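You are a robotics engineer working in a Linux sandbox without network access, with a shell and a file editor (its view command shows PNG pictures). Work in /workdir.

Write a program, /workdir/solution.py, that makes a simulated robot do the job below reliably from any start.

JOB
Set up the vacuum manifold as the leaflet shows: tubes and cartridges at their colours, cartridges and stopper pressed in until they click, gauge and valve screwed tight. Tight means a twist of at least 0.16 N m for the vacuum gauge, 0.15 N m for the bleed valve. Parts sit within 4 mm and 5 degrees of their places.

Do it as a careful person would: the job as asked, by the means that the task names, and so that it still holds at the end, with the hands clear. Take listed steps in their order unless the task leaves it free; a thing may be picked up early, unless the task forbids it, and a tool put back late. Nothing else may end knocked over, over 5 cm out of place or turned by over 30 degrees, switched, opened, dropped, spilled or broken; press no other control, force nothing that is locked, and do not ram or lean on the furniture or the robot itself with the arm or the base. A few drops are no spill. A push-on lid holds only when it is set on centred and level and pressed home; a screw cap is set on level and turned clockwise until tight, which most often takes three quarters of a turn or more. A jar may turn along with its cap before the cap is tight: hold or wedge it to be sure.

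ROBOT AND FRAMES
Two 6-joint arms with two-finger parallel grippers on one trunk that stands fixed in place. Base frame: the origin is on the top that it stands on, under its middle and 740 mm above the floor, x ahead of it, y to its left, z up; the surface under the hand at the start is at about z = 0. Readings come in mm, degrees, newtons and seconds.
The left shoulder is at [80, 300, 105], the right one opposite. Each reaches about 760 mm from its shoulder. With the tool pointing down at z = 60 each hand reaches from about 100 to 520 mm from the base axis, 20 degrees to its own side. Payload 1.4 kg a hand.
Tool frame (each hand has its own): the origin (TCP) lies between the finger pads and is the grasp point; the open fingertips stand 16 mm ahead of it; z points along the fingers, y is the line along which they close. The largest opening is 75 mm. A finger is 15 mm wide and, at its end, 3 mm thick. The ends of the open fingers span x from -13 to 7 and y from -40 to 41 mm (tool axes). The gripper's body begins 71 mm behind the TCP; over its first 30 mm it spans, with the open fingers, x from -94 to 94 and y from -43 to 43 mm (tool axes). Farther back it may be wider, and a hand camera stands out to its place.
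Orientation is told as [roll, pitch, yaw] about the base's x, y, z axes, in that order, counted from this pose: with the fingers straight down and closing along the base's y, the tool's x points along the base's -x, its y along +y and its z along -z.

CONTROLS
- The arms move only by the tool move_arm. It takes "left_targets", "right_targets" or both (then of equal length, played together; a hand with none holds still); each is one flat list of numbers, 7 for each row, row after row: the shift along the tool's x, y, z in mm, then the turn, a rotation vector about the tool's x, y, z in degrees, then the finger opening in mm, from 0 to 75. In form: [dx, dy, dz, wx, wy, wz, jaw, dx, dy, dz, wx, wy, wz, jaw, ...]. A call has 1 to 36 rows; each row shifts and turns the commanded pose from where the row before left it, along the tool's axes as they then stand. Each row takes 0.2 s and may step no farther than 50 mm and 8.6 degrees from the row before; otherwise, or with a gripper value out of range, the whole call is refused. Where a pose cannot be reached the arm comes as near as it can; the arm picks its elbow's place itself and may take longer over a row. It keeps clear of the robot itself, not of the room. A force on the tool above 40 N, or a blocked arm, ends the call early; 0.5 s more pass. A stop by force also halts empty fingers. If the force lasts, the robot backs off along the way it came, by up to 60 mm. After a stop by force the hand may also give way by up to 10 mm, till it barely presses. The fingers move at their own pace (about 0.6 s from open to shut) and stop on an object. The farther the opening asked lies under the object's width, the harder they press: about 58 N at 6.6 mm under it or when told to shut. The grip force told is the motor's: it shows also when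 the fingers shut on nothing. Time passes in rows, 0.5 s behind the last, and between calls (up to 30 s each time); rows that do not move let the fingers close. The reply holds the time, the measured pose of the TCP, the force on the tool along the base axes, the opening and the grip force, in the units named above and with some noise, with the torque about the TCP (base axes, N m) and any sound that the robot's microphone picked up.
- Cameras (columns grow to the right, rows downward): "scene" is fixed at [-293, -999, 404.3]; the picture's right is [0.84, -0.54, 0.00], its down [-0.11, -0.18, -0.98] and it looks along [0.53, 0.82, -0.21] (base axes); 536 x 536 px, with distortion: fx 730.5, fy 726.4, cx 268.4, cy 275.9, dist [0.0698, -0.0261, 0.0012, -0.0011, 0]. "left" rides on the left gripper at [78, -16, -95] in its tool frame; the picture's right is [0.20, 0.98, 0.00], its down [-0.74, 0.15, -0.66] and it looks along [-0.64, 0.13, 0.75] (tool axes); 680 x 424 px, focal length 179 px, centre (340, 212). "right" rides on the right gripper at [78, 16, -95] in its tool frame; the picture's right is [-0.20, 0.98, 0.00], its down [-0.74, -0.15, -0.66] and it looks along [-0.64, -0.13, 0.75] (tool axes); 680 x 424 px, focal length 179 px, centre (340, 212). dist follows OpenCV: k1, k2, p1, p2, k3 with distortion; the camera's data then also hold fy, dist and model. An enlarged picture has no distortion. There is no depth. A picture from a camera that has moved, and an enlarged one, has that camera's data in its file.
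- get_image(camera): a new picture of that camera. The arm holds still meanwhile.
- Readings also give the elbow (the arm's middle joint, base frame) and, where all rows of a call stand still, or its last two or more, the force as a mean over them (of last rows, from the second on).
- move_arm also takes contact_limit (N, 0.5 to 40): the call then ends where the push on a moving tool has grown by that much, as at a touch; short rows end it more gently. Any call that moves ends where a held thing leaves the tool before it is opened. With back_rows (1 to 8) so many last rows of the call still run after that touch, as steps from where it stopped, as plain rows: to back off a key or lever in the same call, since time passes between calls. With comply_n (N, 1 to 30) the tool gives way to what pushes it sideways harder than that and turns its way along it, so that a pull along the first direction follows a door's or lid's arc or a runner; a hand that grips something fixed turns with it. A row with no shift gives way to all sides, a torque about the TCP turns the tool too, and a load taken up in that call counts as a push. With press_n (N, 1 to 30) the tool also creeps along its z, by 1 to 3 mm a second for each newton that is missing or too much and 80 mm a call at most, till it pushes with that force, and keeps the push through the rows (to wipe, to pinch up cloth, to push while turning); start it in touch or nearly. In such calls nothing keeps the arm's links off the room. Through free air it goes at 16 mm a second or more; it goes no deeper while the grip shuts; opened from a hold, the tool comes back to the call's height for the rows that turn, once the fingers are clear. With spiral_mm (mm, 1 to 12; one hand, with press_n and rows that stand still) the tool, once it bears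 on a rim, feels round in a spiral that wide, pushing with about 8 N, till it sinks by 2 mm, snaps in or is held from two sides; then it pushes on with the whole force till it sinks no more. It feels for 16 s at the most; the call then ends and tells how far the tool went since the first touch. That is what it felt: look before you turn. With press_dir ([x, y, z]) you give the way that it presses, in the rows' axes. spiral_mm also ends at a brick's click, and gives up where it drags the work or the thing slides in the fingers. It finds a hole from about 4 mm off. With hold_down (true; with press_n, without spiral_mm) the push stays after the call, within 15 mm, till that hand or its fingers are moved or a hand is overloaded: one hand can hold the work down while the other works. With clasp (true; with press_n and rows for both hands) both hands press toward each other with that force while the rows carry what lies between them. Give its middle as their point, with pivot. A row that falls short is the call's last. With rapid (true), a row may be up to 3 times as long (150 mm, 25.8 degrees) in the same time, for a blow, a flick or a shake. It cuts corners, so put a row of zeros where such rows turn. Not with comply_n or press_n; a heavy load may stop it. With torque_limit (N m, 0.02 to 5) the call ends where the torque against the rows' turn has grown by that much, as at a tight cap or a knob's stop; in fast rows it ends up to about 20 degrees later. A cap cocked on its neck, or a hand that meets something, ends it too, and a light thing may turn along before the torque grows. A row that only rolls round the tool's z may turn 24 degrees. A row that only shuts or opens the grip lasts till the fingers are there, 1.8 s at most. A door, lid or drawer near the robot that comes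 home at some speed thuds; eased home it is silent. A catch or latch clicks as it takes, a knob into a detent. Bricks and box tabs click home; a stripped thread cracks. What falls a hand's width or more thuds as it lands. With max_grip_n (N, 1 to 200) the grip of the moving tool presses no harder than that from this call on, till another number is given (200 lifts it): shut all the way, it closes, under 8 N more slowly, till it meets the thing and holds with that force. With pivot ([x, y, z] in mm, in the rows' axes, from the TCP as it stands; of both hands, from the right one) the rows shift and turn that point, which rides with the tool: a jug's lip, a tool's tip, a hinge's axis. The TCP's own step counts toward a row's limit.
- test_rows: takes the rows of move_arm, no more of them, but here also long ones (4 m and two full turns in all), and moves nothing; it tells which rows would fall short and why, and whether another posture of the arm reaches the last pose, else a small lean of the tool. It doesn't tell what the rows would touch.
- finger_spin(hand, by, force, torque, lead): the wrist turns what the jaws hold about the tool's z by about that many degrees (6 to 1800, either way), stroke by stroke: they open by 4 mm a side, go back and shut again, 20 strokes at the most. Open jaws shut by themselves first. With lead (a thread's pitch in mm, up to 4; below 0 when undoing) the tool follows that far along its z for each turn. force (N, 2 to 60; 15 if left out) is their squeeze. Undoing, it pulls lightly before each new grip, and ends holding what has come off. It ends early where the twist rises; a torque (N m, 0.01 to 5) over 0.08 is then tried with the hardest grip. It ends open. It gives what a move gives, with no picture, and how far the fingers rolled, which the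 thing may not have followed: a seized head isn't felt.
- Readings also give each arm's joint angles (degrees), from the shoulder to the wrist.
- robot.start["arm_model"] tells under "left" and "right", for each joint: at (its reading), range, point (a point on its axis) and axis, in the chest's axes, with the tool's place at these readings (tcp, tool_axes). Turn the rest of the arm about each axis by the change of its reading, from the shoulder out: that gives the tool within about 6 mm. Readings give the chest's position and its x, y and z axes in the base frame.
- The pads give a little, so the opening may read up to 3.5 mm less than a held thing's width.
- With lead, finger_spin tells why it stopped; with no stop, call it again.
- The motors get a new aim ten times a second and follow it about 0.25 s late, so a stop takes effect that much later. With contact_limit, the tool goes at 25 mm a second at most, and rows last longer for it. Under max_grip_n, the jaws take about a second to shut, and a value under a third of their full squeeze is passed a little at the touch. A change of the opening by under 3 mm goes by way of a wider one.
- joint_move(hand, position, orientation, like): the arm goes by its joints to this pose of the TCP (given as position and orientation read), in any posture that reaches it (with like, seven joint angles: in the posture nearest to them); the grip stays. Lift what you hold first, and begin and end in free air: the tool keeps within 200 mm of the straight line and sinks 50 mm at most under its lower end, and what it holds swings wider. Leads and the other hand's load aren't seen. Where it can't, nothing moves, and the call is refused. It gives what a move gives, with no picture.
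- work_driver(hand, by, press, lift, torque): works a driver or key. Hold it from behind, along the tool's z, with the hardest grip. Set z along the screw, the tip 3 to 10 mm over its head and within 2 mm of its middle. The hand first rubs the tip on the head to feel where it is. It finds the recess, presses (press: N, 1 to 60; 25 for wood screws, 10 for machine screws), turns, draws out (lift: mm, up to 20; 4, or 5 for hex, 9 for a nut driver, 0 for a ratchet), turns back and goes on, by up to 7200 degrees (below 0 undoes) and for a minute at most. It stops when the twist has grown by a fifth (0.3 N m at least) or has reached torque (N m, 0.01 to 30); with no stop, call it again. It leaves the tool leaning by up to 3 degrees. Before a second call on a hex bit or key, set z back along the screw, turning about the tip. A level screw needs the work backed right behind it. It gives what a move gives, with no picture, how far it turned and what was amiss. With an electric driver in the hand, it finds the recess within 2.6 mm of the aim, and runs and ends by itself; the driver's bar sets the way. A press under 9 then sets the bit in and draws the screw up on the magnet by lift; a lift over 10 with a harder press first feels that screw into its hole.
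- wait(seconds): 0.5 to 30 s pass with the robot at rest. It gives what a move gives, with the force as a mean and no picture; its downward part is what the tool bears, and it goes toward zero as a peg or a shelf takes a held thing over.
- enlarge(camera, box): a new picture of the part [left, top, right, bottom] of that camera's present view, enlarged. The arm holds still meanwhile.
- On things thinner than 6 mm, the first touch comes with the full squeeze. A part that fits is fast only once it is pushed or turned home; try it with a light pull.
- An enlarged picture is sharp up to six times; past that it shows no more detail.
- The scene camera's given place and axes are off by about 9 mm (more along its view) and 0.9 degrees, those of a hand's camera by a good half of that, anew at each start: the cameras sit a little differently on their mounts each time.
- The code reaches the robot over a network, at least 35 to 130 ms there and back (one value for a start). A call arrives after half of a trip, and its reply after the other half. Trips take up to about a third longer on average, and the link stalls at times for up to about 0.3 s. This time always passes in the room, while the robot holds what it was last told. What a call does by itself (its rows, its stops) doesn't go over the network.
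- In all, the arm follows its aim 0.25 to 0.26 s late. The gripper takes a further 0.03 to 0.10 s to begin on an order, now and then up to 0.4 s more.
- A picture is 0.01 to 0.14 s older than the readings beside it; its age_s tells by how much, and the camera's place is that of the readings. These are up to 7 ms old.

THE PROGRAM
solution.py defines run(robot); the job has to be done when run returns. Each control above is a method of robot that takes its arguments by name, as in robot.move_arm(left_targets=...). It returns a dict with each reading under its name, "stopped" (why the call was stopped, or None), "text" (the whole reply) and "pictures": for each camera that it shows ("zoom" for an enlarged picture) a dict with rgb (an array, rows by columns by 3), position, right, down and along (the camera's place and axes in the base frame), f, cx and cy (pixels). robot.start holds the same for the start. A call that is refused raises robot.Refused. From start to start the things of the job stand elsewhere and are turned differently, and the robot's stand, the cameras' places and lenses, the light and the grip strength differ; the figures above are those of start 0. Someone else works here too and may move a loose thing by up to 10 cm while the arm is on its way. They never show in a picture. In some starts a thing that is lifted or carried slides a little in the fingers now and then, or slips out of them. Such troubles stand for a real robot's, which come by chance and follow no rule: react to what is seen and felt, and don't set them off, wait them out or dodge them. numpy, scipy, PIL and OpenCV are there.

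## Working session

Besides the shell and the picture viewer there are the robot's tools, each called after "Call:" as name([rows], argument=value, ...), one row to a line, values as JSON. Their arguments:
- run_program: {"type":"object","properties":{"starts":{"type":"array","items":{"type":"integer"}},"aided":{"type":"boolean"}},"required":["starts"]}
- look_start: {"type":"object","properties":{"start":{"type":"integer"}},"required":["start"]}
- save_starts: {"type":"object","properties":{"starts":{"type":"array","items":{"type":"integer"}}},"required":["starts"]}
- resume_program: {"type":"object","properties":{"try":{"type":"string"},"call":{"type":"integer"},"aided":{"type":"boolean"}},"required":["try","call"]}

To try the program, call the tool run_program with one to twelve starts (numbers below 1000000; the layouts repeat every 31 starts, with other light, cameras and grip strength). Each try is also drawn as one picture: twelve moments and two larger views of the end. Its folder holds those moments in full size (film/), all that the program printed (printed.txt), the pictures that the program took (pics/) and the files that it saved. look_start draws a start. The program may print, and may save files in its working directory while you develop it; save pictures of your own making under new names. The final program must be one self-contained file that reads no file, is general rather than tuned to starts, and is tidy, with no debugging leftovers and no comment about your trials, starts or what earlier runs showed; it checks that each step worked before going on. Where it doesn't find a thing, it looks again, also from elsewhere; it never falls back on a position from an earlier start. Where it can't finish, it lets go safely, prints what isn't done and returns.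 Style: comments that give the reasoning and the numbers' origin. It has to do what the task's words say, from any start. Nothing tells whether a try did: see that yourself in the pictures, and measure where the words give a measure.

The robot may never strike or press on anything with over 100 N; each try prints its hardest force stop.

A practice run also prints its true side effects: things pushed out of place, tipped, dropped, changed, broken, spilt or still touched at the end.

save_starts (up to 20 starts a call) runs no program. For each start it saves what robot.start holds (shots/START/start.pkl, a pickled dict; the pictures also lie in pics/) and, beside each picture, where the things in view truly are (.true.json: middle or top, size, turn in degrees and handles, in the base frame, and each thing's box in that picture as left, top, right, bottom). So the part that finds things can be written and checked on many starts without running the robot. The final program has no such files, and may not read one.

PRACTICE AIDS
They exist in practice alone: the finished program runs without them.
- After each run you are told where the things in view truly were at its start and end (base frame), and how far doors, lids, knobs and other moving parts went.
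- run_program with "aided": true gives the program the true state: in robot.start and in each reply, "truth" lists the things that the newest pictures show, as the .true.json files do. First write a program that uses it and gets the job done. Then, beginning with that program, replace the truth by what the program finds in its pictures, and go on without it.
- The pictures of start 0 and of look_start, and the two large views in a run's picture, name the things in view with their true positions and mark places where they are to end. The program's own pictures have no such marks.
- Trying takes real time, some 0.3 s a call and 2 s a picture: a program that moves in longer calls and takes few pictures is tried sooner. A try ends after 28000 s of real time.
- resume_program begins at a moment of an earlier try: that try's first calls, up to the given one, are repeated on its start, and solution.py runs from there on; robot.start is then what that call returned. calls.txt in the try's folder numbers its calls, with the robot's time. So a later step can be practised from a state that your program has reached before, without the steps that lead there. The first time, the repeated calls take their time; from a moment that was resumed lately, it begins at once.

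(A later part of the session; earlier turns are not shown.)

```bash
cd /workdir && cat src/f_arm.py src/y_dev.py src/z_dev.py
```

```text
# ---------------------------------------------------------------------------------------------
# An arm: its readings, its pictures and its moves

PARK = vec(-10, -30, 95, 70, 90, 0)  # drawn in and high, over the robot's own foot
JOINT_REACH = vec(6, 6, 6, 4.5, 3.5, 2.5)  # about how many mm the hand moves for a degree of each joint
STIFFNESS = vec(80, 80, 80, 10, 10, 10)  # of the joints, N m per radian
ROOMY = 20.0  # clearance on the way: the arm trails its command and cuts corners by about 10 mm
OVERHEAD = 112.0  # a loose thing may be where it was not seen; the tallest, a tube in its stand, has 104 mm


class Trouble(Exception):
    """A step did not go as it should."""


class Lost(Trouble):
    """A thing is not where it should be."""

    def __init__(self, thing, why, dropped=False):
        super().__init__(f"the {thing.name} {why}")
        self.thing, self.dropped = thing, dropped


class Arm:
    def __init__(self, robot, name, room, calibration):
        self.robot, self.name, self.room, self.calibration = robot, name, room, calibration
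        self.side, self.other = (1 if name == "left" else -1), None
        self.clicked = False  # whether a click has been heard since this was last cleared
        self.take(robot.start)
        self.command, self.bias, self.jaw = self.read, EYE, min(75.0, self.width)
        self.adrift = False  # after a stop, the commanded pose is known only roughly
        self.aside = PARK  # where it waits while the other arm works
        self.held = self.choice = None  # the thing in the hand, and the grip that was chosen for it
        self.grip, self.grips = None, []  # its pose in the tool frame, and the single measures of that
        self.closed = 0.0  # the opening at which the fingers met it
        self.mount = self.eye = nominal_camera(self.side)  # the camera's pose in the tool frame: as told, as measured
        self.random = np.random.default_rng(0)
        # The gripper's grey body fills the bottom of each picture and tells the camera's colour cast.
        grey = robot.start["pictures"][name]["rgb"][340:415, 305:375].reshape(-1, 3).mean(0) + 1
        self.gains = grey.mean() / grey

    def take(self, reply):
        angles = Rotation.from_euler("xyz", reply[self.name + "_orientation"], degrees=True)
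        self.read = frame(angles.as_matrix(), reply[self.name + "_position"]) @ TOOL_DOWN
        self.q = np.delete(reply[self.name + "_joint angles"], 2)
        self.width, self.squeeze = reply[self.name + "_width"], reply[self.name + "_grasp_force"]
        self.clicked |= any("snap" in line or "click" in line for line in reply["text"].splitlines() if "heard" in line)
        self.force, self.torque = (np.array(reply[self.name + k]) for k in ("_contact_force", "_ft_torque"))

    @property
    def tip(self):
        """From the tool frame that the readings go by to that of the real fingers."""
        return self.mount @ exp6(self.calibration.terms[self.side][MOUNT]) @ inv(self.eye)

    @property
    def tool(self):
        """Where the fingers truly are."""
        return correction(self.side, self.calibration.terms[self.side], self.q) @ self.read @ self.tip

    @property
    def posture(self):
        """The joint angles that truly go with that pose."""
        q = inverse(self.side, self.tool)
        return self.q if np.isnan(q).any() else q

    def as_read(self, poses):
        """What the readings will be when the fingers are at these poses."""
        read = wanted = poses @ inv(self.tip)
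        for _ in range(2):
            q = inverse(self.side, read)
            q = np.where(np.isnan(q), vec(0, 70, 16, 40, 90, 0), q)
            read = inv(correction(self.side, self.calibration.terms[self.side], q)) @ wanted
        return read

    # Pictures

    def develop(self, picture):
        shot = Shot(picture, self.gains)
        shot.side, shot.q = self.side, self.q
        shot.read[:3, 3] = put(self.read, self.mount[:3, 3])  # the place that comes with it is a little off
        shot.screens = [hull(put(inv(self.eye), piece)) for piece in hand_pieces(self.width)]
        shot.cam = self.calibration.camera(self.side, shot.q, shot.read)
        self.log(shot, picture)  #dbg
        return shot

    def robot_mask(self, shot):
        """Where the robot itself shows in a picture."""
        bulk = TRUNK + arm_bulk(self.side, self.q, 0)[:2] + arm_bulk(-self.side, self.other.q, 0)[:6]
        pieces = [put(self.tool, piece) for piece in hand_pieces(self.width + 4)]
        pieces.append(put(self.tool, corners((-96, -50, -110), (14, 50, -50))))
        return silhouette(shot, pieces + [put(place, corners(-half, half)) for place, half, _ in bulk],
                          int(shot.f / 25))

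    def picture(self, box=None):
        if box is None:
            return self.develop(self.robot.get_image(camera=self.name)["pictures"][self.name])
        return self.develop(self.robot.enlarge(camera=self.name, box=[int(v) for v in box])["pictures"]["zoom"])

    def pixels(self, points):
        """Where points fall in the plain picture, and which are in front of the camera."""
        local = put(inv(self.tool @ self.eye), points)
        return (340, 212) + 179.3 * local[:, :2] / np.maximum(local[:, 2:], 1), local[:, 2] > 20

    def zoom(self, points, slack=8.0):
        """The largest picture, up to 4 px a mm, that holds the points with some mm of slack around them."""
        points = np.asarray(points, float)
        least = max(1 / 6, 179.3 / 4 / max(60, np.median(put(inv(self.tool @ self.eye), points)[:, 2])))
        uv, ahead = self.pixels((points[:, None] + slack * np.vstack([np.eye(3), -np.eye(3)])).reshape(-1, 3))
        uv = np.clip(uv[ahead] if ahead.any() else uv, 0, (680, 424))
        full = vec(680, 424)
        size = np.floor(full * np.clip((np.ptp(uv, axis=0) / full).max(), least, 1))
        corner = np.clip(np.rint((uv.min(0) + uv.max(0) - size) / 2), 0, full - size)
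        return self.picture([*corner, *(corner + size)])

    def find_fingers(self):
        """Measures where the camera sits relative to the open fingers. Returns whether it worked."""
        shot, model = self.picture((204, 127, 476, 297)), finger_model(self.side)
        shot.cam, shot.screens = EYE, []
        tries = sorted((shifted(model, shot, slide(0, 0, z), 55) for z in range(-18, 19, 3)), key=lambda t: -t[0])
        fit = max((refine(model, [shot], pose, EYE, sigmas(6, 6, 7, 0.2, 0.2, 0.3)) for _, pose in tries[:3]),
                  key=lambda f: f.good)
        say(self.name, "fingers", round(fit.good, 2), fit.pose[:3, 3].round(1))  #dbg
        if fit.good > 0.75:
            self.eye = nominal_camera(self.side) @ inv(fit.pose)
        return fit.good > 0.75

    # Clearance and paths

    def clearance(self, poses, opening, load=None, ignore=(), q=None, alone=False):
        """Least clearance of the arm at each tool pose, with load: points that it carries.

        Alone, it reckons with the other arm standing aside.
        """
        q = np.nan_to_num(inverse(self.side, poses)) if q is None else q
        frames = links(self.side, q)
        points, radii = hand_balls(self.side, opening)
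        if load is not None:
            points, radii = np.vstack([points, load]), np.r_[radii, np.zeros(len(load))]
        hand = put(poses, points)
        own = bulk_distance((hand @ frames[1][:, :3, :3] + inv(frames[1])[:, None, :3, 3]).reshape(-1, 3),
                            np.tile(radii, len(q)), [(slide(0, 0, 140), vec(34, 34, 140), 34.0)])
        arm = np.stack([put(frames[k], centre) for k, centre, _ in ARM_BALLS], 1)
        radii = np.r_[radii, [r for _, _, r in ARM_BALLS]]
        other = self.other.aside if alone else self.other.posture
        extra = TRUNK + FEET + arm_bulk(-self.side, other, self.other.width)
        gaps = self.room.distance(np.concatenate([hand, arm], 1).reshape(-1, 3), np.tile(radii, len(q)),
                                  (self.held, *ignore), extra).reshape(len(q), -1)
        gaps[:, -len(ARM_BALLS)] += 2 * ROOMY  # the upper arm starts at its own column
        return np.minimum(gaps.min(1), own.reshape(len(q), -1).min(1) + 5)

    def lowest(self, poses, opening, load=None):
        """Height of the lowest point of the hand and its load."""
        points, radii = hand_balls(self.side, opening)
        low = (put(poses, points)[..., 2] - radii).min(-1)
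        return low if load is None else np.minimum(low, put(poses, load)[..., 2].min(-1))

    @property
    def load(self):
        return None if self.held is None else put(self.grip, shell(self.held.model))

    def route(self, goal):
        """Joint angles of a clear way to the goal, by a search among raised and random postures."""
        start, load = self.posture, self.load

        def length(a, b):
            return norm((a - b) * JOINT_REACH, axis=-1)

        def room_at(q):
            poses = forward(self.side, q)
            gaps = np.minimum(self.clearance(poses, self.width, load, q=q), ROOMY + 3 * margin(q))
            if self.held is not None and self.held.kind in ("rack", "lid"):  # carried about level
                gaps[(poses @ self.grip)[:, 2, 2] < 0.85] = -1
            return np.c_[gaps, self.lowest(poses, self.width, load)]

        ends = room_at(np.array([start, goal]))
        ends -= np.c_[(1.5, 1.5), 1.5 + 0.12 * ends[:, 1]]

        def free(q, roomy):
            """Near the ends of the way there may be as little room as at the ends themselves."""
            near = [end + np.outer(length(q, at), (0.12, 0.25)) for end, at in zip(ends, (start, goal))]
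            return (room_at(q) >= np.minimum(np.minimum(*near), (roomy, OVERHEAD * roomy / ROOMY))).all(1)

        def clear(a, b, roomy):
            return free(np.linspace(a, b, 3 + int(length(a, b) / 14)), roomy).all()

        if clear(start, goal, ROOMY):
            return np.array([start, goal])
        for roomy, count in ((ROOMY, 60), (ROOMY, 200), (0.6 * ROOMY, 300)):
            nodes = self.postures(start, goal, count)
            nodes = np.vstack([start, goal, nodes[free(nodes, roomy)]])
            cost = length(nodes[:, None], nodes) + 40
            heap, reached, checks = [(0.0, 0.0, 0, 0)], {}, 0
            while heap and 1 not in reached and checks < 5 * count:
                _, spent, node, parent = heapq.heappop(heap)
                checks += node not in reached
                if node not in reached and (node == 0 or clear(nodes[parent], nodes[node], roomy)):
                    reached[node] = parent
                    for k in {1, *np.argsort(cost[node])[:25]} - set(reached):
                        heapq.heappush(heap, (spent + cost[node, k] + 1.6 * cost[k, 1] * (k != 1),
                                              spent + cost[node, k], k, node))
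            if 1 in reached:
                path = [1]
                while path[-1]:
                    path.append(reached[path[-1]])
                return nodes[path[::-1]]
        raise Trouble(f"the {self.name} arm has no clear way")

    def postures(self, start, goal, count):
        """Postures on the way between two, with the hand raised, drawn in and tilted by random amounts."""
        r = self.random.uniform(size=(6, 3 * count))
        share = np.clip(r[0] * 2 - 0.5, 0, 1)[:, None]
        poses = forward(self.side, start + share * (goal - start))
        out = unit((poses[:, :3, 3] - arm_base(self.side)) * (1, 1, 0))
        poses[:, :3, 3] += r[1, :, None] * (260 * r[2, :, None] * Z - 170 * (r[3, :, None] - 0.25) * out)
        tilt = np.cross(out, Z) * np.radians(55 * r[1] * (r[4] - 0.3))[:, None]
        poses[:, :3, :3] = Rotation.from_rotvec(tilt).as_matrix() @ poses[:, :3, :3]
        q = inverse(self.side, poses)
        q[r[5] < 0.15] = (PARK + self.random.normal(size=q.shape) * (35, 15, 15, 15, 25, 40))[r[5] < 0.15]
        return q[margin(q) > 4][:count]

    # Moves

    def send(self, commands, **options):
        """Plays commanded poses as rows. Returns the reply of the last call."""
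        q = inverse(self.side, np.array(commands))
        inside = np.clip(q, JOINT_LOW, JOINT_HIGH)  # the joints' errors can take a command past a limit
        commands = np.where((abs(inside - q) > 0).any(1)[:, None, None], forward(self.side, inside), commands)
        commands = np.concatenate([[self.command], commands])
        gaps, twists = distance(commands[:-1], commands[1:])
        commands = np.concatenate([between(a, b, 1 + int(max(gap / 48, twist / 8.3)))  # a row's limits
                                   for a, b, gap, twist in zip(commands, commands[1:], gaps, twists)])
        steps = log6(inv(np.concatenate([[self.command], commands[:-1]])) @ commands)
        rows = np.c_[steps[:, :3], np.degrees(steps[:, 3:]), np.full(len(steps), self.jaw)]
        for first in range(0, len(rows), 36):
            reply = self.robot.move_arm(**{self.name + "_targets": rows[first:first + 36].ravel().tolist()}, **options)
            self.take(reply)
            self.other.take(reply)
            self.command = commands[:first + 36][-1]
            self.note(reply, options)  #dbg
            if "out of reach" in reply["text"]:
                reply = {**reply, "stopped": reply["stopped"] or "out of reach"}
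            if reply["stopped"]:
                self.command, self.bias, self.adrift = self.read, EYE, True
                break
        thing = self.held
        if thing is not None:
            thing.pose = self.tool @ self.grip
            if "left the tool" in (reply["stopped"] or "") or self.width < self.closed / 2 or self.squeeze < 4:
                self.held = None
                raise Lost(thing, "slipped out of the fingers", dropped=True)
        return reply

    def follow(self, poses, speed, still=0, **options):
        """Runs along closely spaced true poses at up to speed mm a row, easing in and out."""
        commands = np.concatenate([[self.command], self.as_read(poses) @ self.bias])
        gap, twist = distance(commands[:-1], commands[1:])
        course = np.r_[0, np.cumsum(np.maximum(gap / speed, twist / min(7.0, speed / 3)) + 1e-9)]
        marks = [0.0]
        while marks[-1] < course[-1]:
            ease = 0.35 + 0.6 * min(marks[-1], course[-1] - marks[-1]) if speed > 10 else 1
            marks.append(marks[-1] + min(1, ease))
        at = np.interp(vec(*marks[1:]) * course[-1] / marks[-1], course, np.arange(len(course)))
        i = np.minimum(at.astype(int), len(commands) - 2)
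        rows = commands[i] @ exp6(log6(inv(commands[i]) @ commands[i + 1]) * (at - i)[:, None])
        return self.send(list(rows) + [rows[-1]] * still, **options)

    def line(self, goal, speed=12.0, **options):
        """Straight to a true pose."""
        start = self.tool
        return self.follow(between(start, goal, 1 + int(distance(start, goal)[0] / 25)), speed, **options)

    def travel(self, goal):
        """To a true pose or to joint angles, around everything."""
        q = goal if goal.ndim == 1 else inverse(self.side, goal)
        if margin(q) < 0:
            raise Trouble(f"the {self.name} arm cannot reach there")
        for _ in range(3):
            path = self.route(q)
            self.bias = EYE
            dense = np.vstack([np.linspace(a, b, 2 + int(abs(a - b).max() / 2))[1:] for a, b in zip(path, path[1:])])
            reply = self.follow(forward(self.side, dense), 40.0, still=2)
            if self.adrift and not reply["stopped"]:  # in free air the reading shows the command again
                say("   command off", log6(inv(self.command) @ self.read)[:3])  #dbg
                self.command, self.adrift = self.read, False
            if not reply["stopped"] and distance(self.tool, forward(self.side, q))[0] < 20:
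                return
        raise Trouble(f"the {self.name} arm was stopped on its way: {reply['stopped']}")

    def step(self, pose):
        """A short move to a true pose. Returns by how much the held thing's tip, or the tool, misses its place."""
        aim = self.as_read(pose) @ self.bias
        gap, twist = distance(self.command, aim)
        reply = self.send(between(self.command, aim, 1 + int(max(gap / 6, twist / 3))))
        if reply["stopped"]:
            raise Trouble(f"the {self.name} arm was stopped: {reply['stopped']}")
        tip = np.zeros(3) if self.held is None else self.grip[:3, 3]
        say("      step", put(self.tool, tip) - put(pose, tip))  #dbg
        return put(self.tool, tip) - put(pose, tip)

    def creep(self, poses):
        """Steps through true poses in free air. Returns the last miss.

        Friction makes the tool lag by up to 3 mm, but steadily while it goes one way: each step makes
        up for the lag that the steps before have shown.
        """
        for k, pose in enumerate(poses):
            miss = self.step(pose)
            if norm(miss) > (8 if k < 2 else 3.5):
                raise Trouble(f"something holds the {self.name} hand back")
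            self.bias = exp6(0.8 * log6(inv(self.tool) @ pose)) @ self.bias
        return miss

    def jaws(self, opening, **options):
        self.jaw = float(np.clip(opening, 0, 75))
        return self.send([self.command] * 2, **options)

    def retreat(self):
        """Draws the empty hand out of close quarters: along the fingers or upward, whichever has more room."""
        tool = self.tool
        ways = np.array([between(tool, slide(0, 0, up) @ tool @ slide(0, 0, -back), 5)
                         for up, back in ((0, 40), (20, 20), (40, 0), (0, 20))])
        gaps = self.clearance(ways.reshape(-1, 4, 4), self.width).reshape(4, 5)
        worth = np.where(margin(inverse(self.side, ways)).min(1) > 0, np.minimum(gaps, 12).sum(1) + (9, 0, 0, 0), -999)
        if self.clearance(tool[None], self.width)[0] < ROOMY and worth.max() > -999:
            self.line(ways[worth.argmax(), -1])

    def spin(self, pose):
        """By how much the hand is turned about the axis of a thing that it holds at that pose."""
        return heading((inv(pose) @ self.tool @ self.grip)[:3, 0])

    def swing(self, pose, angle, height, still=0, **options):
        """Brings the fingers to the opening last set, then turns the hand about that axis to the angle."""
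        now = self.spin(pose)
        spins = np.r_[np.linspace(now, angle, 2 + int(abs(angle - now) / 7))[1:], [angle] * still]
        rows = self.as_read(slide(0, 0, height) @ pose @ turn(Z, spins) @ inv(self.grip)) @ self.bias
        return self.send([self.command, *rows], **options)

    def braced(self, poses, force):
        """Commands with which the soft joints hold the tool at true poses while the held thing pushes down."""
        reads = self.as_read(poses) @ self.bias
        q, tip = inverse(self.side, reads), put(reads, self.grip[:3, 3])
        torques = np.stack([(np.cross(tip - f[..., :3, 3], -force * Z / 1000) * (f[..., :3, :3] @ axis)).sum(-1)
                            for f, axis in zip(links(self.side, q), joint_axes(self.side))], -1)
        return forward(self.side, q + np.degrees(torques / STIFFNESS))

    def push(self, pose, force):
        """Pushes the held thing down with about that force. Returns by how much its tip misses its place."""
        aim = self.braced(pose, force)
        gap, twist = distance(self.command, aim)
        self.send(between(self.command, aim, 1 + int(max(gap / 3, twist / 1.5))))
        say("      push", force, (self.tool @ self.grip - pose @ self.grip)[:3, 3], self.force, self.clicked)  #dbg
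        return (self.tool @ self.grip - pose @ self.grip)[:3, 3]
import pickle, time, os, sys
np.set_printoptions(precision=1, suppress=True, linewidth=200)
DEV = {"n": 0, "calls": 0, "t0": time.process_time(), "shots": [], "verbose": False}


def say(*a):
    with open("say.txt", "a") as f:
        print(f"[{DEV['calls']}]", *a, file=f)


def _log(self, shot, picture):
    DEV["n"] += 1
    shot.number = DEV["n"]
    os.makedirs("log", exist_ok=True)
    meta = {k: v for k, v in picture.items() if k != "rgb"}
    pickle.dump(dict(meta=meta, side=shot.side, q=shot.q, cam=shot.cam, gains=shot.gains, screens=shot.screens, eye=self.eye, tool=self.tool,
                     width=self.width, other=self.other.q, png=cv2.imencode(".png", picture["rgb"])[1]), open(f"log/{shot.number:04d}.pkl", "wb"))


def _note(self, reply, options):
    DEV["last"] = reply
    with open("moves.pkl", "ab") as f:
        pickle.dump(dict(call=DEV["calls"], side=self.side, command=self.command, read=self.read, q=self.q, force=self.force, torque=self.torque,
                         options=options, stopped=reply["stopped"], held=self.held and self.held.kind, width=self.width), f)
    if reply["stopped"] or DEV["verbose"] or "reach" in reply["text"] or "heard" in reply["text"]:
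        keep = [l for l in reply["text"].split("\n") if not l.startswith(("left_", "right_", "chest", "time", "left joints", "right joints"))]
        e = log6(frame(np.eye(3), -self.command[:3, 3]) @ self.read @ inv(frame(self.command[:3, :3], np.zeros(3))))
        say(f"   [{reply['time']:.0f}s {self.name[0]} {' '.join(k[:5] + str(v) for k, v in options.items() if k != 'press_dir')}] F", self.force, "T", self.torque.round(2).tolist(), "e", e[:3], np.degrees(e[3:]), "w", self.width, " | ".join(keep)[:300])


def _show(self, name, model, shot, fit):
    im = np.ascontiguousarray(shot.rgb[..., ::-1])
    points, uv, normals = outline(model, shot, fit.pose)
    if len(points):
        e, g = snap(shot.layer(model.layer), uv, normals, 2)
        for p, a, b in zip(uv, e, g):
            cv2.circle(im, tuple((p * 16).round().astype(int).tolist()), 14, (0, 255, 0) if abs(a) < 1 and b > model.faint else (0, 0, 255), -1, cv2.LINE_AA, 4)
    text = f"{shot.number} {name} g{fit.good:.2f} n{fit.count} p{getattr(fit, 'paint', 0):.2f}"
    cv2.putText(im, text, (4, 20), 0, .7, (0, 255, 255), 2)
    os.makedirs("fit", exist_ok=True)
    cv2.imwrite(f"fit/{shot.number:04d}_{''.join(c for c in name if c.isalnum())}.jpg", im)
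    say("  fit", text, fit.pose[:3, 3])


Arm.log, Arm.note, Finder.show = _log, _note, _show


WALL = {}


class Counted:
    def __init__(self, robot):
        self.robot, self.start, self.Refused = robot, robot.start, robot.Refused

    def __getattr__(self, name):
        def call(**kw):
            DEV["calls"] += 1
            t = time.time()
            try:
                return getattr(self.robot, name)(**kw)
            finally:
                w = WALL.setdefault(name, [0, 0.0, 0])
                w[0] += 1; w[1] += time.time() - t; w[2] += len(kw.get("left_targets", kw.get("right_targets", []))) // 7
        return call


def dump(job, name, loud=True, light=False):
    robots = [a.robot for a in job.arms]
    keep = job.finder.overview
    clutter = job.room.clutter
    if light: job.finder.overview, job.room.clutter = [], None
    for a in job.arms:
        a.robot = None
    for s in job.finder.overview:
        s.cache.clear()
    import copyreg, io
    class P(pickle.Pickler):
        def reducer_override(self, o):
            if type(o).__name__ in CLASSES and not isinstance(o, type):
                return (str, (type(o).__name__,), None) if False else (_blank, (type(o).__name__,), o.__dict__)
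            return NotImplemented
        def persistent_id(self, o):
            return "blank" if o is _blank else MODELS.get(id(o))
    with open(f"{name}.pkl", "wb") as f:
        P(f).dump((job, DEV["calls"], DEV["n"]))
    for a, r in zip(job.arms, robots):
        a.robot = r
    job.finder.overview, job.room.clutter = keep, clutter
    say('CHECKPOINT', name)
    if loud: print(f"CHECKPOINT {name} call {DEV['calls']} cpu {time.process_time() - DEV['t0']:.0f}", {k: (v[0], round(v[1]), v[2]) for k, v in WALL.items()} if name == "end" else "")


def _blank(name):
    return object.__new__(globals()[name])


CLASSES = ("Job", "Arm", "Finder", "Room", "Thing", "Calibration", "Shot", "Fit", "Model", "Grip", "Place")
MODELS = {**{id(m): f"L{k}" for k, m in LANDMARKS.items()}, **{id(m): f"P{k}" for k, (m, _) in PARTS.items()}}


def load(path):
    table = {"blank": _blank, **{f"L{k}": m for k, m in LANDMARKS.items()}, **{f"P{k}": m for k, (m, _) in PARTS.items()}}
    class U(pickle.Unpickler):
        def persistent_load(self, key):
            return table[key]
    out = U(open(path, "rb")).load()
    job = out[0]
    if job.room.clutter is None: job.room.fill_clutter()
    job.__dict__.setdefault("goes", collections.Counter())
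    for a in job.arms:
        for k, v in dict(adrift=True, clicked=False, choice=None, closed=0, squeeze=0, grips=[]).items(): a.__dict__.setdefault(k, v)
    for s in job.finder.overview:
        s.__dict__.setdefault("known", False); s.__dict__.setdefault("pale", 1.0)
    for t in job.room.things:
        t.__dict__.setdefault("fresh", False); t.__dict__.setdefault("tried", [])
    return out
import resource, traceback


def resume(robot, path):
    job, DEV["calls"], DEV["n"] = load(path)
    for a in job.arms:
        a.robot = robot
    return job


def _skip(job, thing, trouble):
    if "no grip takes" in str(trouble):
        print(DEV["calls"], "SKIP", trouble, thing.middle.round())
        dump(job, f"skip{DEV['calls']}", False)
        if thing.kind in ("rack", "lid"):
            raise Trouble("skip")
        thing.done = True
        return True


def _mark(job, thing):
    if thing.done and not any(not t.done for k in STEPS if thing.kind in k for t in job.room.things if t.kind in k):
        dump(job, thing.kind if thing.kind in ("rack", "tube", "lid", "cartridge") else "screws" if thing.kind in THREADS else "cocks", False)
    elif not any(a.held for a in job.arms):
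        dump(job, f"c{DEV['calls']}", False, light=True)


DEV.update(skip=_skip, mark=_mark)
exec(open("/workdir/dev/conf.py").read())


def run(robot):
    robot = Counted(robot)
    job = None
    try:
        if RESUME:
            job = resume(robot, RESUME)
        else:
            job = Job(robot)
            job.prepare()
            dump(job, "found")
        if not SURVEY:
            job.assemble()
    except (Trouble, robot.Refused) as trouble:
        print("stopped:", trouble)
    except Exception:
        traceback.print_exc(file=sys.stdout)
    dump(job, "end")
    if not SURVEY:
        job.withdraw()
        print("not done:", job.undone(), "rss", resource.getrusage(0).ru_maxrss // 1000)
```

```bash
cd /workdir && sed -n 1,345p src/g_find.py
```

```text
# ---------------------------------------------------------------------------------------------
# Finding things

LANDMARKS = {"lid": lid_model(), "rack": rack_model(), "stand": stand_model(), "block": block_model(),
             "tank": tank_model()}
# What the job needs besides: (kind, colour) -> model, count.
PARTS = {**{("tube", c): (tube_model(c), 1) for c in COLOURS},
         **{("cartridge", c): (cartridge_model(c), 1) for c in COLOURS},
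         ("gauge", None): (gauge_model(), 1), ("valve", None): (valve_model(), 1),
         ("stopcock", None): (stopcock_model(), 5), ("stopper", None): (stopper_model(), 1)}
# Postures from which a hand looks over the table: drawn in and high, the wrist turned to one side
# or the other so that the camera looks down. Those turned farthest toward a wall come last.
LOOKOUTS = {1: [(-17, -25, 86, 82, 58, 104), (6, -17, 76, 79, 152, -102), (41, -30, 107, 83, 141, -106),
                (30, -20, 92, 82, 54, 95), (-45, -36, 95, 82, 57, 106), (-30, -22, 92, 81, 140, -104),
                (-75, -25, 102, 80, 56, 104)],
            -1: [(-3, -10, 89, 82, 51, 80), (20, -26, 100, 82, 141, -104), (46, -29, 115, 82, 131, -108),
                 (30, -20, 92, 82, 54, 95), (-25, -22, 92, 81, 140, -104), (-56, -23, 96, 83, 56, 107)]}
TOPS = {"block": BLOCK_TOP, "stand": STAND_TOP, "lid": LID_TOP, "rack": RACK_TOP}
TILES = [(0, 0, 360, 224), (320, 0, 680, 224), (0, 200, 360, 424), (320, 200, 680, 424)]


def bounds(model, pose):
    points = np.vstack(model.pieces)
    return put(pose, corners(points.min(0), points.max(0)))


def poses_from_marks(model, shot, z=0.0):
    """Upright poses at the height z at which most of the model's row of marks meets patches of their paint."""
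    spots = np.array([spot for spot, _ in model.marks], float)
    paints = [[paint] if paint else COLOURS for _, paint in model.marks]
    patches = {}
    for paint in {p for options in paints for p in options}:
        uv, area = shot.blobs(paint, 3)
        points = shot.on_plane(uv, z + spots[0, 2])
        size = area * (put(inv(shot.cam), points)[:, 2] / shot.f) ** 2
        keep = (size < (70 if paint == "black" else 700)) & (norm(points - shot.cam[:3, 3], axis=1) < 900)
        patches[paint] = points[keep & ~shot.sample(shot.robot, uv)][:80]
    found = [np.vstack([patches[p] for p in options]) for options in paints]
    poses = []
    for i, j in itertools.permutations(range(len(spots)), 2):
        span = spots[j, 0] - spots[i, 0]
        if span > 60:
            ratio = norm(found[j] - found[i][:, None], axis=2) / span
            for a, b in np.argwhere(abs(ratio - 1) < 0.09):
                a, b = found[i][a], found[j][b]
                pose = slide((a + b) / 2) @ turn(Z, heading(b - a)) @ slide(-(spots[i] + spots[j]) / 2)
                misses = vec(*[norm(f - p, axis=1).min(initial=99) for f, p in zip(found, put(pose, spots))])
                if (misses < 9).sum() >= 4:
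                    poses.append((np.minimum(misses, 12).sum(), pose))
    distinct = []
    for _, pose in sorted(poses, key=lambda p: p[0]):
        if all(max(distance(pose, other)) > 15 for other in distinct):
            distinct.append(pose)
    return distinct[:4]


def fit_landmark(model, shot, pose, slack):
    """Fit of a large thing that may be slack mm from where it is expected."""
    scale = shot.f / norm(pose[:3, 3] - shot.cam[:3, 3])
    spread = sigmas(12, 12, 12, 2, 2, 3)
    starts = [pose]
    if slack > 3:
        towards = unit(shot.cam[:3, 3] - pose[:3, 3])
        guesses = [slide(towards * d * slack) @ pose @ turn(Z, a) for d in (0, -0.6, 0.6) for a in (0, -2.5, 2.5)]
        starts = [p for _, p in sorted((shifted(model, shot, g, slack * scale, 3) for g in guesses),
                                       key=lambda t: -t[0])[:3]]
    fit = max((refine(model, [shot], start, start, spread) for start in starts), key=lambda f: f.good)
    if model.contour and fit.count:  # a faint contour is about three times less sure than a sharp edge
        fit.information = fit.information / 9
    return fit


def rest_axes(model, pose):
    """Frame at a lying part's middle, with x along it and z up."""
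    middle, axis = put(pose, (0, 0, model.length / 2)), pose[:3, 2]
    return slide(middle) @ turn(Z, heading(axis) if abs(axis[2]) < 0.9 else 0)


def fit_part(model, shot, guesses, slack, loose=1.0, seated=False):
    """Best fit among the guesses of a slim part at rest, with the share of its paints that show."""
    scale = shot.f / put(inv(shot.cam), guesses[0][:3, 3])[2]
    tries = sorted((shifted(model, shot, g, slack * scale) + (g,) for g in guesses), key=lambda t: -t[0])
    fits = []
    for _, start, guess in tries[:3]:
        middle, eye = put(start, (0, 0, model.length / 2)), shot.cam[:3, 3]
        rise = put(guess, (0, 0, model.length / 2))[2] - middle[2]
        standing = abs(guess[2, 2]) > 0.9
        if not standing or eye[2] - middle[2] > 0.6 * norm(eye - middle):  # back to its height, along the sight line
            start = slide((eye - middle) * rise / (eye - middle)[2]) @ start
        spread = sigmas(5, 5, 0.7 * loose, 0.7, 0.7, 10) if standing else sigmas(5, 5, 0.7 * loose, 5, 0.7 * loose, 8)
        prior, axes = start, rest_axes(model, start)
        if seated:  # its hole fixes it better than one picture does
            prior, axes, spread = guess, slide(guess[:3, 3]), sigmas(0.5, 0.5, 1, 0.6, 0.6, 10)
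        fit = refine(model, [shot], start, prior, spread, axes, (10, 8, 6, 4, 3, 2, 2))
        fit.paint = float(paint_score(model, shot, fit.pose)) if model.paints else 1.0
        fits.append(fit)
    return max(fits, key=lambda f: f.good + 0.5 * f.paint)


def lever_evidence(model, shot, pose):
    """Above zero if a stopcock's lever shows where this pose has it, below if it should show and does not."""
    spots = put(pose, LEVER)
    seen = shot.sees(spots) & ~hidden(LEVER, put(inv(pose), shot.cam[:3, 3]), model.solids[:5], -0.5)
    return (shot.sample(shot.mask("orange"), shot.project(spots)) - 0.35)[seen].sum()


def convincing(fit, seated=False):
    """A fit in a hole had little freedom to meet edges by chance, so less is asked of it."""
    good = fit.good + 0.12 * seated
    return fit.count > 30 and good > 0.55 and fit.paint > 0.5 and good + 0.5 * fit.paint > 1.03


class Finder:
    """Keeps the room's things up to date from the hands' pictures."""

    def __init__(self, arms, room, calibration):
        self.arms, self.room, self.calibration = arms, room, calibration
        self.overview = []  # the wide pictures that the map is made from

    # Large things

    def register(self, thing, z):
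        thing.landmark = self.calibration.landmark(thing.pose, z)
        thing.pose = self.calibration.places[thing.landmark]

    def recalibrate(self, shots=()):
        """Solves anew. Whatever stands in a landmark moves along with it."""
        errors = self.calibration.solve()
        for thing in self.room.things:
            if thing.landmark is not None:
                self.relocate(thing, self.calibration.places[thing.landmark])
        for shot in shots:
            shot.cam = self.calibration.camera(shot.side, shot.q, shot.read)
        return errors

    def relocate(self, thing, pose):
        motion, thing.pose = pose @ inv(thing.pose), pose
        for other in self.room.things:
            if other.seat is thing and other.landmark is None:
                self.relocate(other, motion @ other.pose)

    def screen(self, shot, *subjects):
        """Lets all things but the subjects hide what is behind them in a picture."""
        back, middle = inv(shot.cam), vec(0, 0, 0)
        for thing in self.room.things:
            uv = shot.project(bounds(thing.model, thing.pose))
            if thing not in subjects and (uv.max(0) > 0).all() and (uv.min(0) < shot.size).all():
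                shot.screens += [planes @ inv(back @ thing.pose) for planes in thing.model.solids
                                 if (planes @ (*put(inv(back @ thing.pose), middle), 1)).max() > 2]
        return shot

    def in_view(self, arm, points):
        """The share of the points that the hand's camera has in view, past its own fingers."""
        uv, ahead = arm.pixels(points)
        screens = [hull(piece) for piece in hand_pieces(arm.width)]
        return (ahead & (uv > 0).all(1) & (uv < (680, 424)).all(1)
                & ~hidden(put(inv(arm.tool), points), arm.eye[:3, 3], screens, -1.0)).mean()

    def sight(self, arm, thing, slack):
        """Fits a large thing in a new picture. Returns the picture and the fit, or None."""
        shot = self.screen(arm.zoom(bounds(thing.model, thing.pose), slack + 4), thing)
        fit = fit_landmark(thing.model, shot, thing.pose, slack)
        self.show(thing.name, thing.model, shot, fit)  #dbg
        enough = fit.count > 0.25 * sum(map(len, thing.model.points))
        return (shot, fit) if enough and fit.good > (0.6 if thing.kind in ("stand", "tank") else 0.75) else None

    def spot_landmarks(self, arm, shots):
        """Measures the known large things in view, and seeks by their marks those that are missing or moved."""
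        for kind, model in LANDMARKS.items():
            thing, seen = self.room.one(kind), None
            if thing is not None:
                if (norm(thing.pose[:2, 3] - arm.tool[:2, 3]) > 560
                        or self.in_view(arm, put(thing.pose, np.vstack(model.points)[::9])) < 0.55):
                    continue
                sightings = sum(s[0] == arm.side for s in self.calibration.sightings)
                seen = self.sight(arm, thing, 28 if sightings < 3 else 14)
            if not seen and kind != "tank" and (thing is None or thing.seat is None):
                thing = thing or Thing(kind, model, EYE)
                seen = self.sight_by_marks(arm, thing, shots)
                if seen:
                    self.room.things += [thing] * (thing not in self.room.things)
                    self.register(thing, 0.0)
            if seen and thing.landmark is not None:
                self.calibration.add(seen[0], thing.landmark, seen[1])
                self.recalibrate(shots)

    def sight_by_marks(self, arm, thing, shots):
        """Takes a large thing to where its marks show on the table, if a closer picture bears that out."""
        before = thing.pose
        rough = [fit_landmark(thing.model, shot, pose, 10) for shot in shots for pose in poses_from_marks(thing.model, shot)]
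        for fit in sorted((f for f in rough if f.good > 0.6), key=lambda f: -f.good)[:2]:
            self.relocate(thing, levelled(fit.pose, fit.pose[2, 3]))
            seen = self.sight(arm, thing, 12)
            if seen and seen[1].pose[2, 2] > 0.99 and abs(seen[1].pose[2, 3]) < 28:
                self.relocate(thing, levelled(seen[1].pose, 0))
                return seen
        self.relocate(thing, before)
        return None

    def tank_guesses(self, shots):
        """Places where the pictures agree on a rectangle of faint edges at the height of the tank's rim."""
        step = 2.5
        grid = np.stack(np.meshgrid(np.arange(100, 620, step), np.arange(-500, 900, step), [TANK_TOP],
                                    indexing="ij"), -1)[:, :, 0]
        points = grid.reshape(-1, 3)
        total, views = np.zeros((2, len(points))), np.zeros(len(points))
        known = [put(t.pose, p) for t in self.room.things for p in t.model.pieces]
        for shot in shots:
            uv = shot.project(points)
            seen = np.flatnonzero(shot.inside(uv, 3) & (put(inv(shot.cam), points)[:, 2] > 20)
                                  & (norm(points - shot.cam[:3, 3], axis=1) < 2.4 * (shot.cam[2, 3] - TANK_TOP)))
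            seen = seen[~shot.sample(shot.robot | silhouette(shot, known, 3), uv[seen])]
            maps, (u, v) = shot.edge_maps("rgb", 1, 0.022), np.rint(uv[seen]).astype(int).T
            for k, axis in enumerate((X, Y)):
                along = shot.project(points[seen] + axis) - uv[seen]
                direction = np.rint(np.arctan2(-along[:, 0], along[:, 1]) * 8 / np.pi).astype(int) % 8
                total[k, seen] += maps[direction, v, u]
            views[seen] += 1
            shot.cache.clear()
        evidence = (total / (views + 1)).reshape((2,) + grid.shape[:2]).astype("f")
        # The table shows through the tank.
        floor = self.room.floor[tuple(np.rint((grid[..., :2] - GRID[0, 0]) / CELL).astype(int).T)].T
        floor = cv2.blur(floor.astype("f"), (80, 32)) > 0.6
        guesses = []
        for yaw in range(-114, -65, 2):
            score = 0
            for k, (a, b) in enumerate((((111, 0, 0), (0, 40, 0)), ((0, 51, 0), (100, 0, 0)))):
                for s in (1, -1):
                    spots = put(turn(Z, yaw), s * vec(*a) + np.linspace(-1, 1, 30)[:, None] * b)
                    kernel = np.zeros((101, 101), "f")
                    np.add.at(kernel, tuple((np.rint(spots[:, :2] / step).astype(int) + 50).T), 1 / 30)
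                    score = score + np.sqrt(np.maximum(cv2.filter2D(evidence[k], -1, kernel,
                                                                    borderType=cv2.BORDER_CONSTANT), 0))
            guesses.append(((score * floor).max(), upright(*points[(score * floor).argmax(), :2], 0, yaw)))
        return [pose for _, pose in sorted(guesses, key=lambda g: -g[0])]

    def find_tank(self):
        model, tried = LANDMARKS["tank"], []
        for guess in self.tank_guesses(self.overview):
            if len(tried) == 3 or any(distance(guess, other)[0] < 15 for other in tried):
                continue
            tried.append(guess)
            arm, shots = min(self.arms, key=lambda a: abs(guess[1, 3] - arm_base(a.side)[1])), []
            for _ in range(3):
                with contextlib.suppress(Trouble):
                    self.look_at(arm, put(guess, np.vstack(model.points)[::16]), 300, [s.cam[:3, 3] for s in shots])
                    shots.append(self.screen(arm.zoom(bounds(model, guess), 10)))
                    self.spot_landmarks(arm, [])
            if len(shots) < 2:
                continue
            self.recalibrate(shots)
            fit = refine(model, shots, guess, guess, sigmas(6, 6, 0.5, 0.1, 0.1, 3), reaches=(12, 9, 6, 4, 3, 2, 2))
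            fits = [fit_landmark(model, shot, fit.pose, 0) for shot in shots]
            for shot, single in zip(shots, fits):  #dbg
                self.show("tank", model, shot, single)  #dbg
            if np.median([f.good for f in fits]) > 0.65:
                tank = Thing("tank", model, fit.pose)
                self.room.things.append(tank)
                self.register(tank, 0.0)
                for shot, single in zip(shots, fits):
                    self.calibration.add(shot, tank.landmark, single)
                self.recalibrate()
                return

    # Looking around

    def look_at(self, arm, points, reach, avoid=(), along=-Z):
        """Takes the camera to about reach mm from the points, with them in view, away from earlier places."""
        middle = points.mean(0)
        r = arm.random.uniform(-1, 1, (6, 4000))
        rays = unit(np.c_[r[0], r[1], -0.45 - 0.6 * abs(r[2])])
        aims = unit(np.c_[1.0 * r[3], -0.68 + 0.33 * r[4], np.ones(4000)])  # above the fingers in the picture
        spins = Rotation.from_rotvec(rays * np.pi * r[5, :, None]) * Rotation.from_rotvec(
            unit(np.cross(aims, rays)) * np.radians(angle_between(aims, rays))[:, None])
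        ranges = reach * arm.random.uniform(0.8, 2.2, 4000)
        cameras = frame(spins.as_matrix(), middle - rays * ranges[:, None])
        q = inverse(arm.side, cameras @ inv(arm.eye))
        score = -ranges / reach - angle_between(rays, along) / 35 - norm((q - arm.q) * JOINT_REACH, axis=1) / 2000
        for place in avoid:
            score += np.minimum(angle_between(place - middle, -rays), 35) / 25
        tools, order = cameras @ inv(arm.eye), np.flatnonzero(margin(q) > 6)
        order = order[arm.lowest(tools[order], arm.width, arm.load) > OVERHEAD + 12]
        order = order[np.argsort(-score[order])][:150]
        if len(order):
            order = order[arm.clearance(tools[order], arm.width, arm.load) > ROOMY + 5]
        screens = [hull(put(inv(arm.eye), piece)) for piece in hand_pieces(arm.width)]
        solids = [planes @ inv(t.pose) for t in self.room.things if t.landmark is not None for planes in t.model.solids]
        for k in order[:40]:
            local = put(inv(cameras[k]), points)
            seen = (abs(local[:, :2]) < local[:, 2:] * (1.8, 1.12)).all(1) & ~hidden(local, np.zeros(3), screens, -3.0)
            score[k] += 5 * (seen & ~hidden(points, cameras[k, :3, 3], solids, 2.0)).mean()
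        for k in sorted(order[:40], key=lambda k: -score[k])[:3]:
            try:
                return arm.travel(q[k])
            except Trouble:
                continue
        raise Trouble("no place to look from")

    def scan(self, arm):
        """Takes a wide picture for the map, and enlarged ones of where it shows the table. Returns these."""
        wide = arm.picture()
        wide.robot = arm.robot_mask(wide)
        bare = wide.mask("table") & ~wide.robot
        shots = [arm.picture(box) for box in TILES if bare[box[1]:box[3], box[0]:box[2]].mean() > 0.06]
        for shot in shots:
            shot.robot = arm.robot_mask(shot)
        self.spot_landmarks(arm, [wide] + shots)
        self.overview = self.overview[:13] + (self.overview[13:] + [wide])[-10:]
        for shot in [wide] + shots:
            shot.cache.clear()
        return shots

    def survey(self):
        """Looks over the table from the lookouts. Returns the enlarged pictures."""
        tiles = []
        for number in range(max(map(len, LOOKOUTS.values()))):
            for arm in self.arms:
                for q in np.array(LOOKOUTS[arm.side][number:number + 1], float):
                    if arm.clearance(forward(arm.side, q[None]), 0)[0] > ROOMY:
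                        with contextlib.suppress(Trouble):
                            arm.jaw = 0.0
                            arm.travel(q)
                            tiles += self.scan(arm)
            if number >= 1 and self.calibration.sightings:
                self.recalibrate(self.overview + tiles)
                self.room.chart(self.overview)
        return tiles

    def sweep(self):
        """Looks down on one part of the table after the other, from new sides. Returns the enlarged pictures."""
        tiles = []
        for y, x in itertools.product((600, 350, 100, -150, -400), (200, 450)):
            arm, points = self.nearest_arm(vec(x, y, 0)), (x, y, 0) + corners((-110, -110, 0), (110, 110, 1))
            if self.room.open_at(vec(x, y, 0)) or abs(y) < 500:
                with contextlib.suppress(Trouble):
                    arm.jaw = 0.0
                    self.look_at(arm, points, 300, [s.cam[:3, 3] for s in self.overview[13:]][-2:])
                    tiles += self.scan(arm)
        return tiles

    # Small things

    def missing(self):
        return [key for key, (_, count) in PARTS.items() if len(self.room.of_kind(*key)) < count]
```

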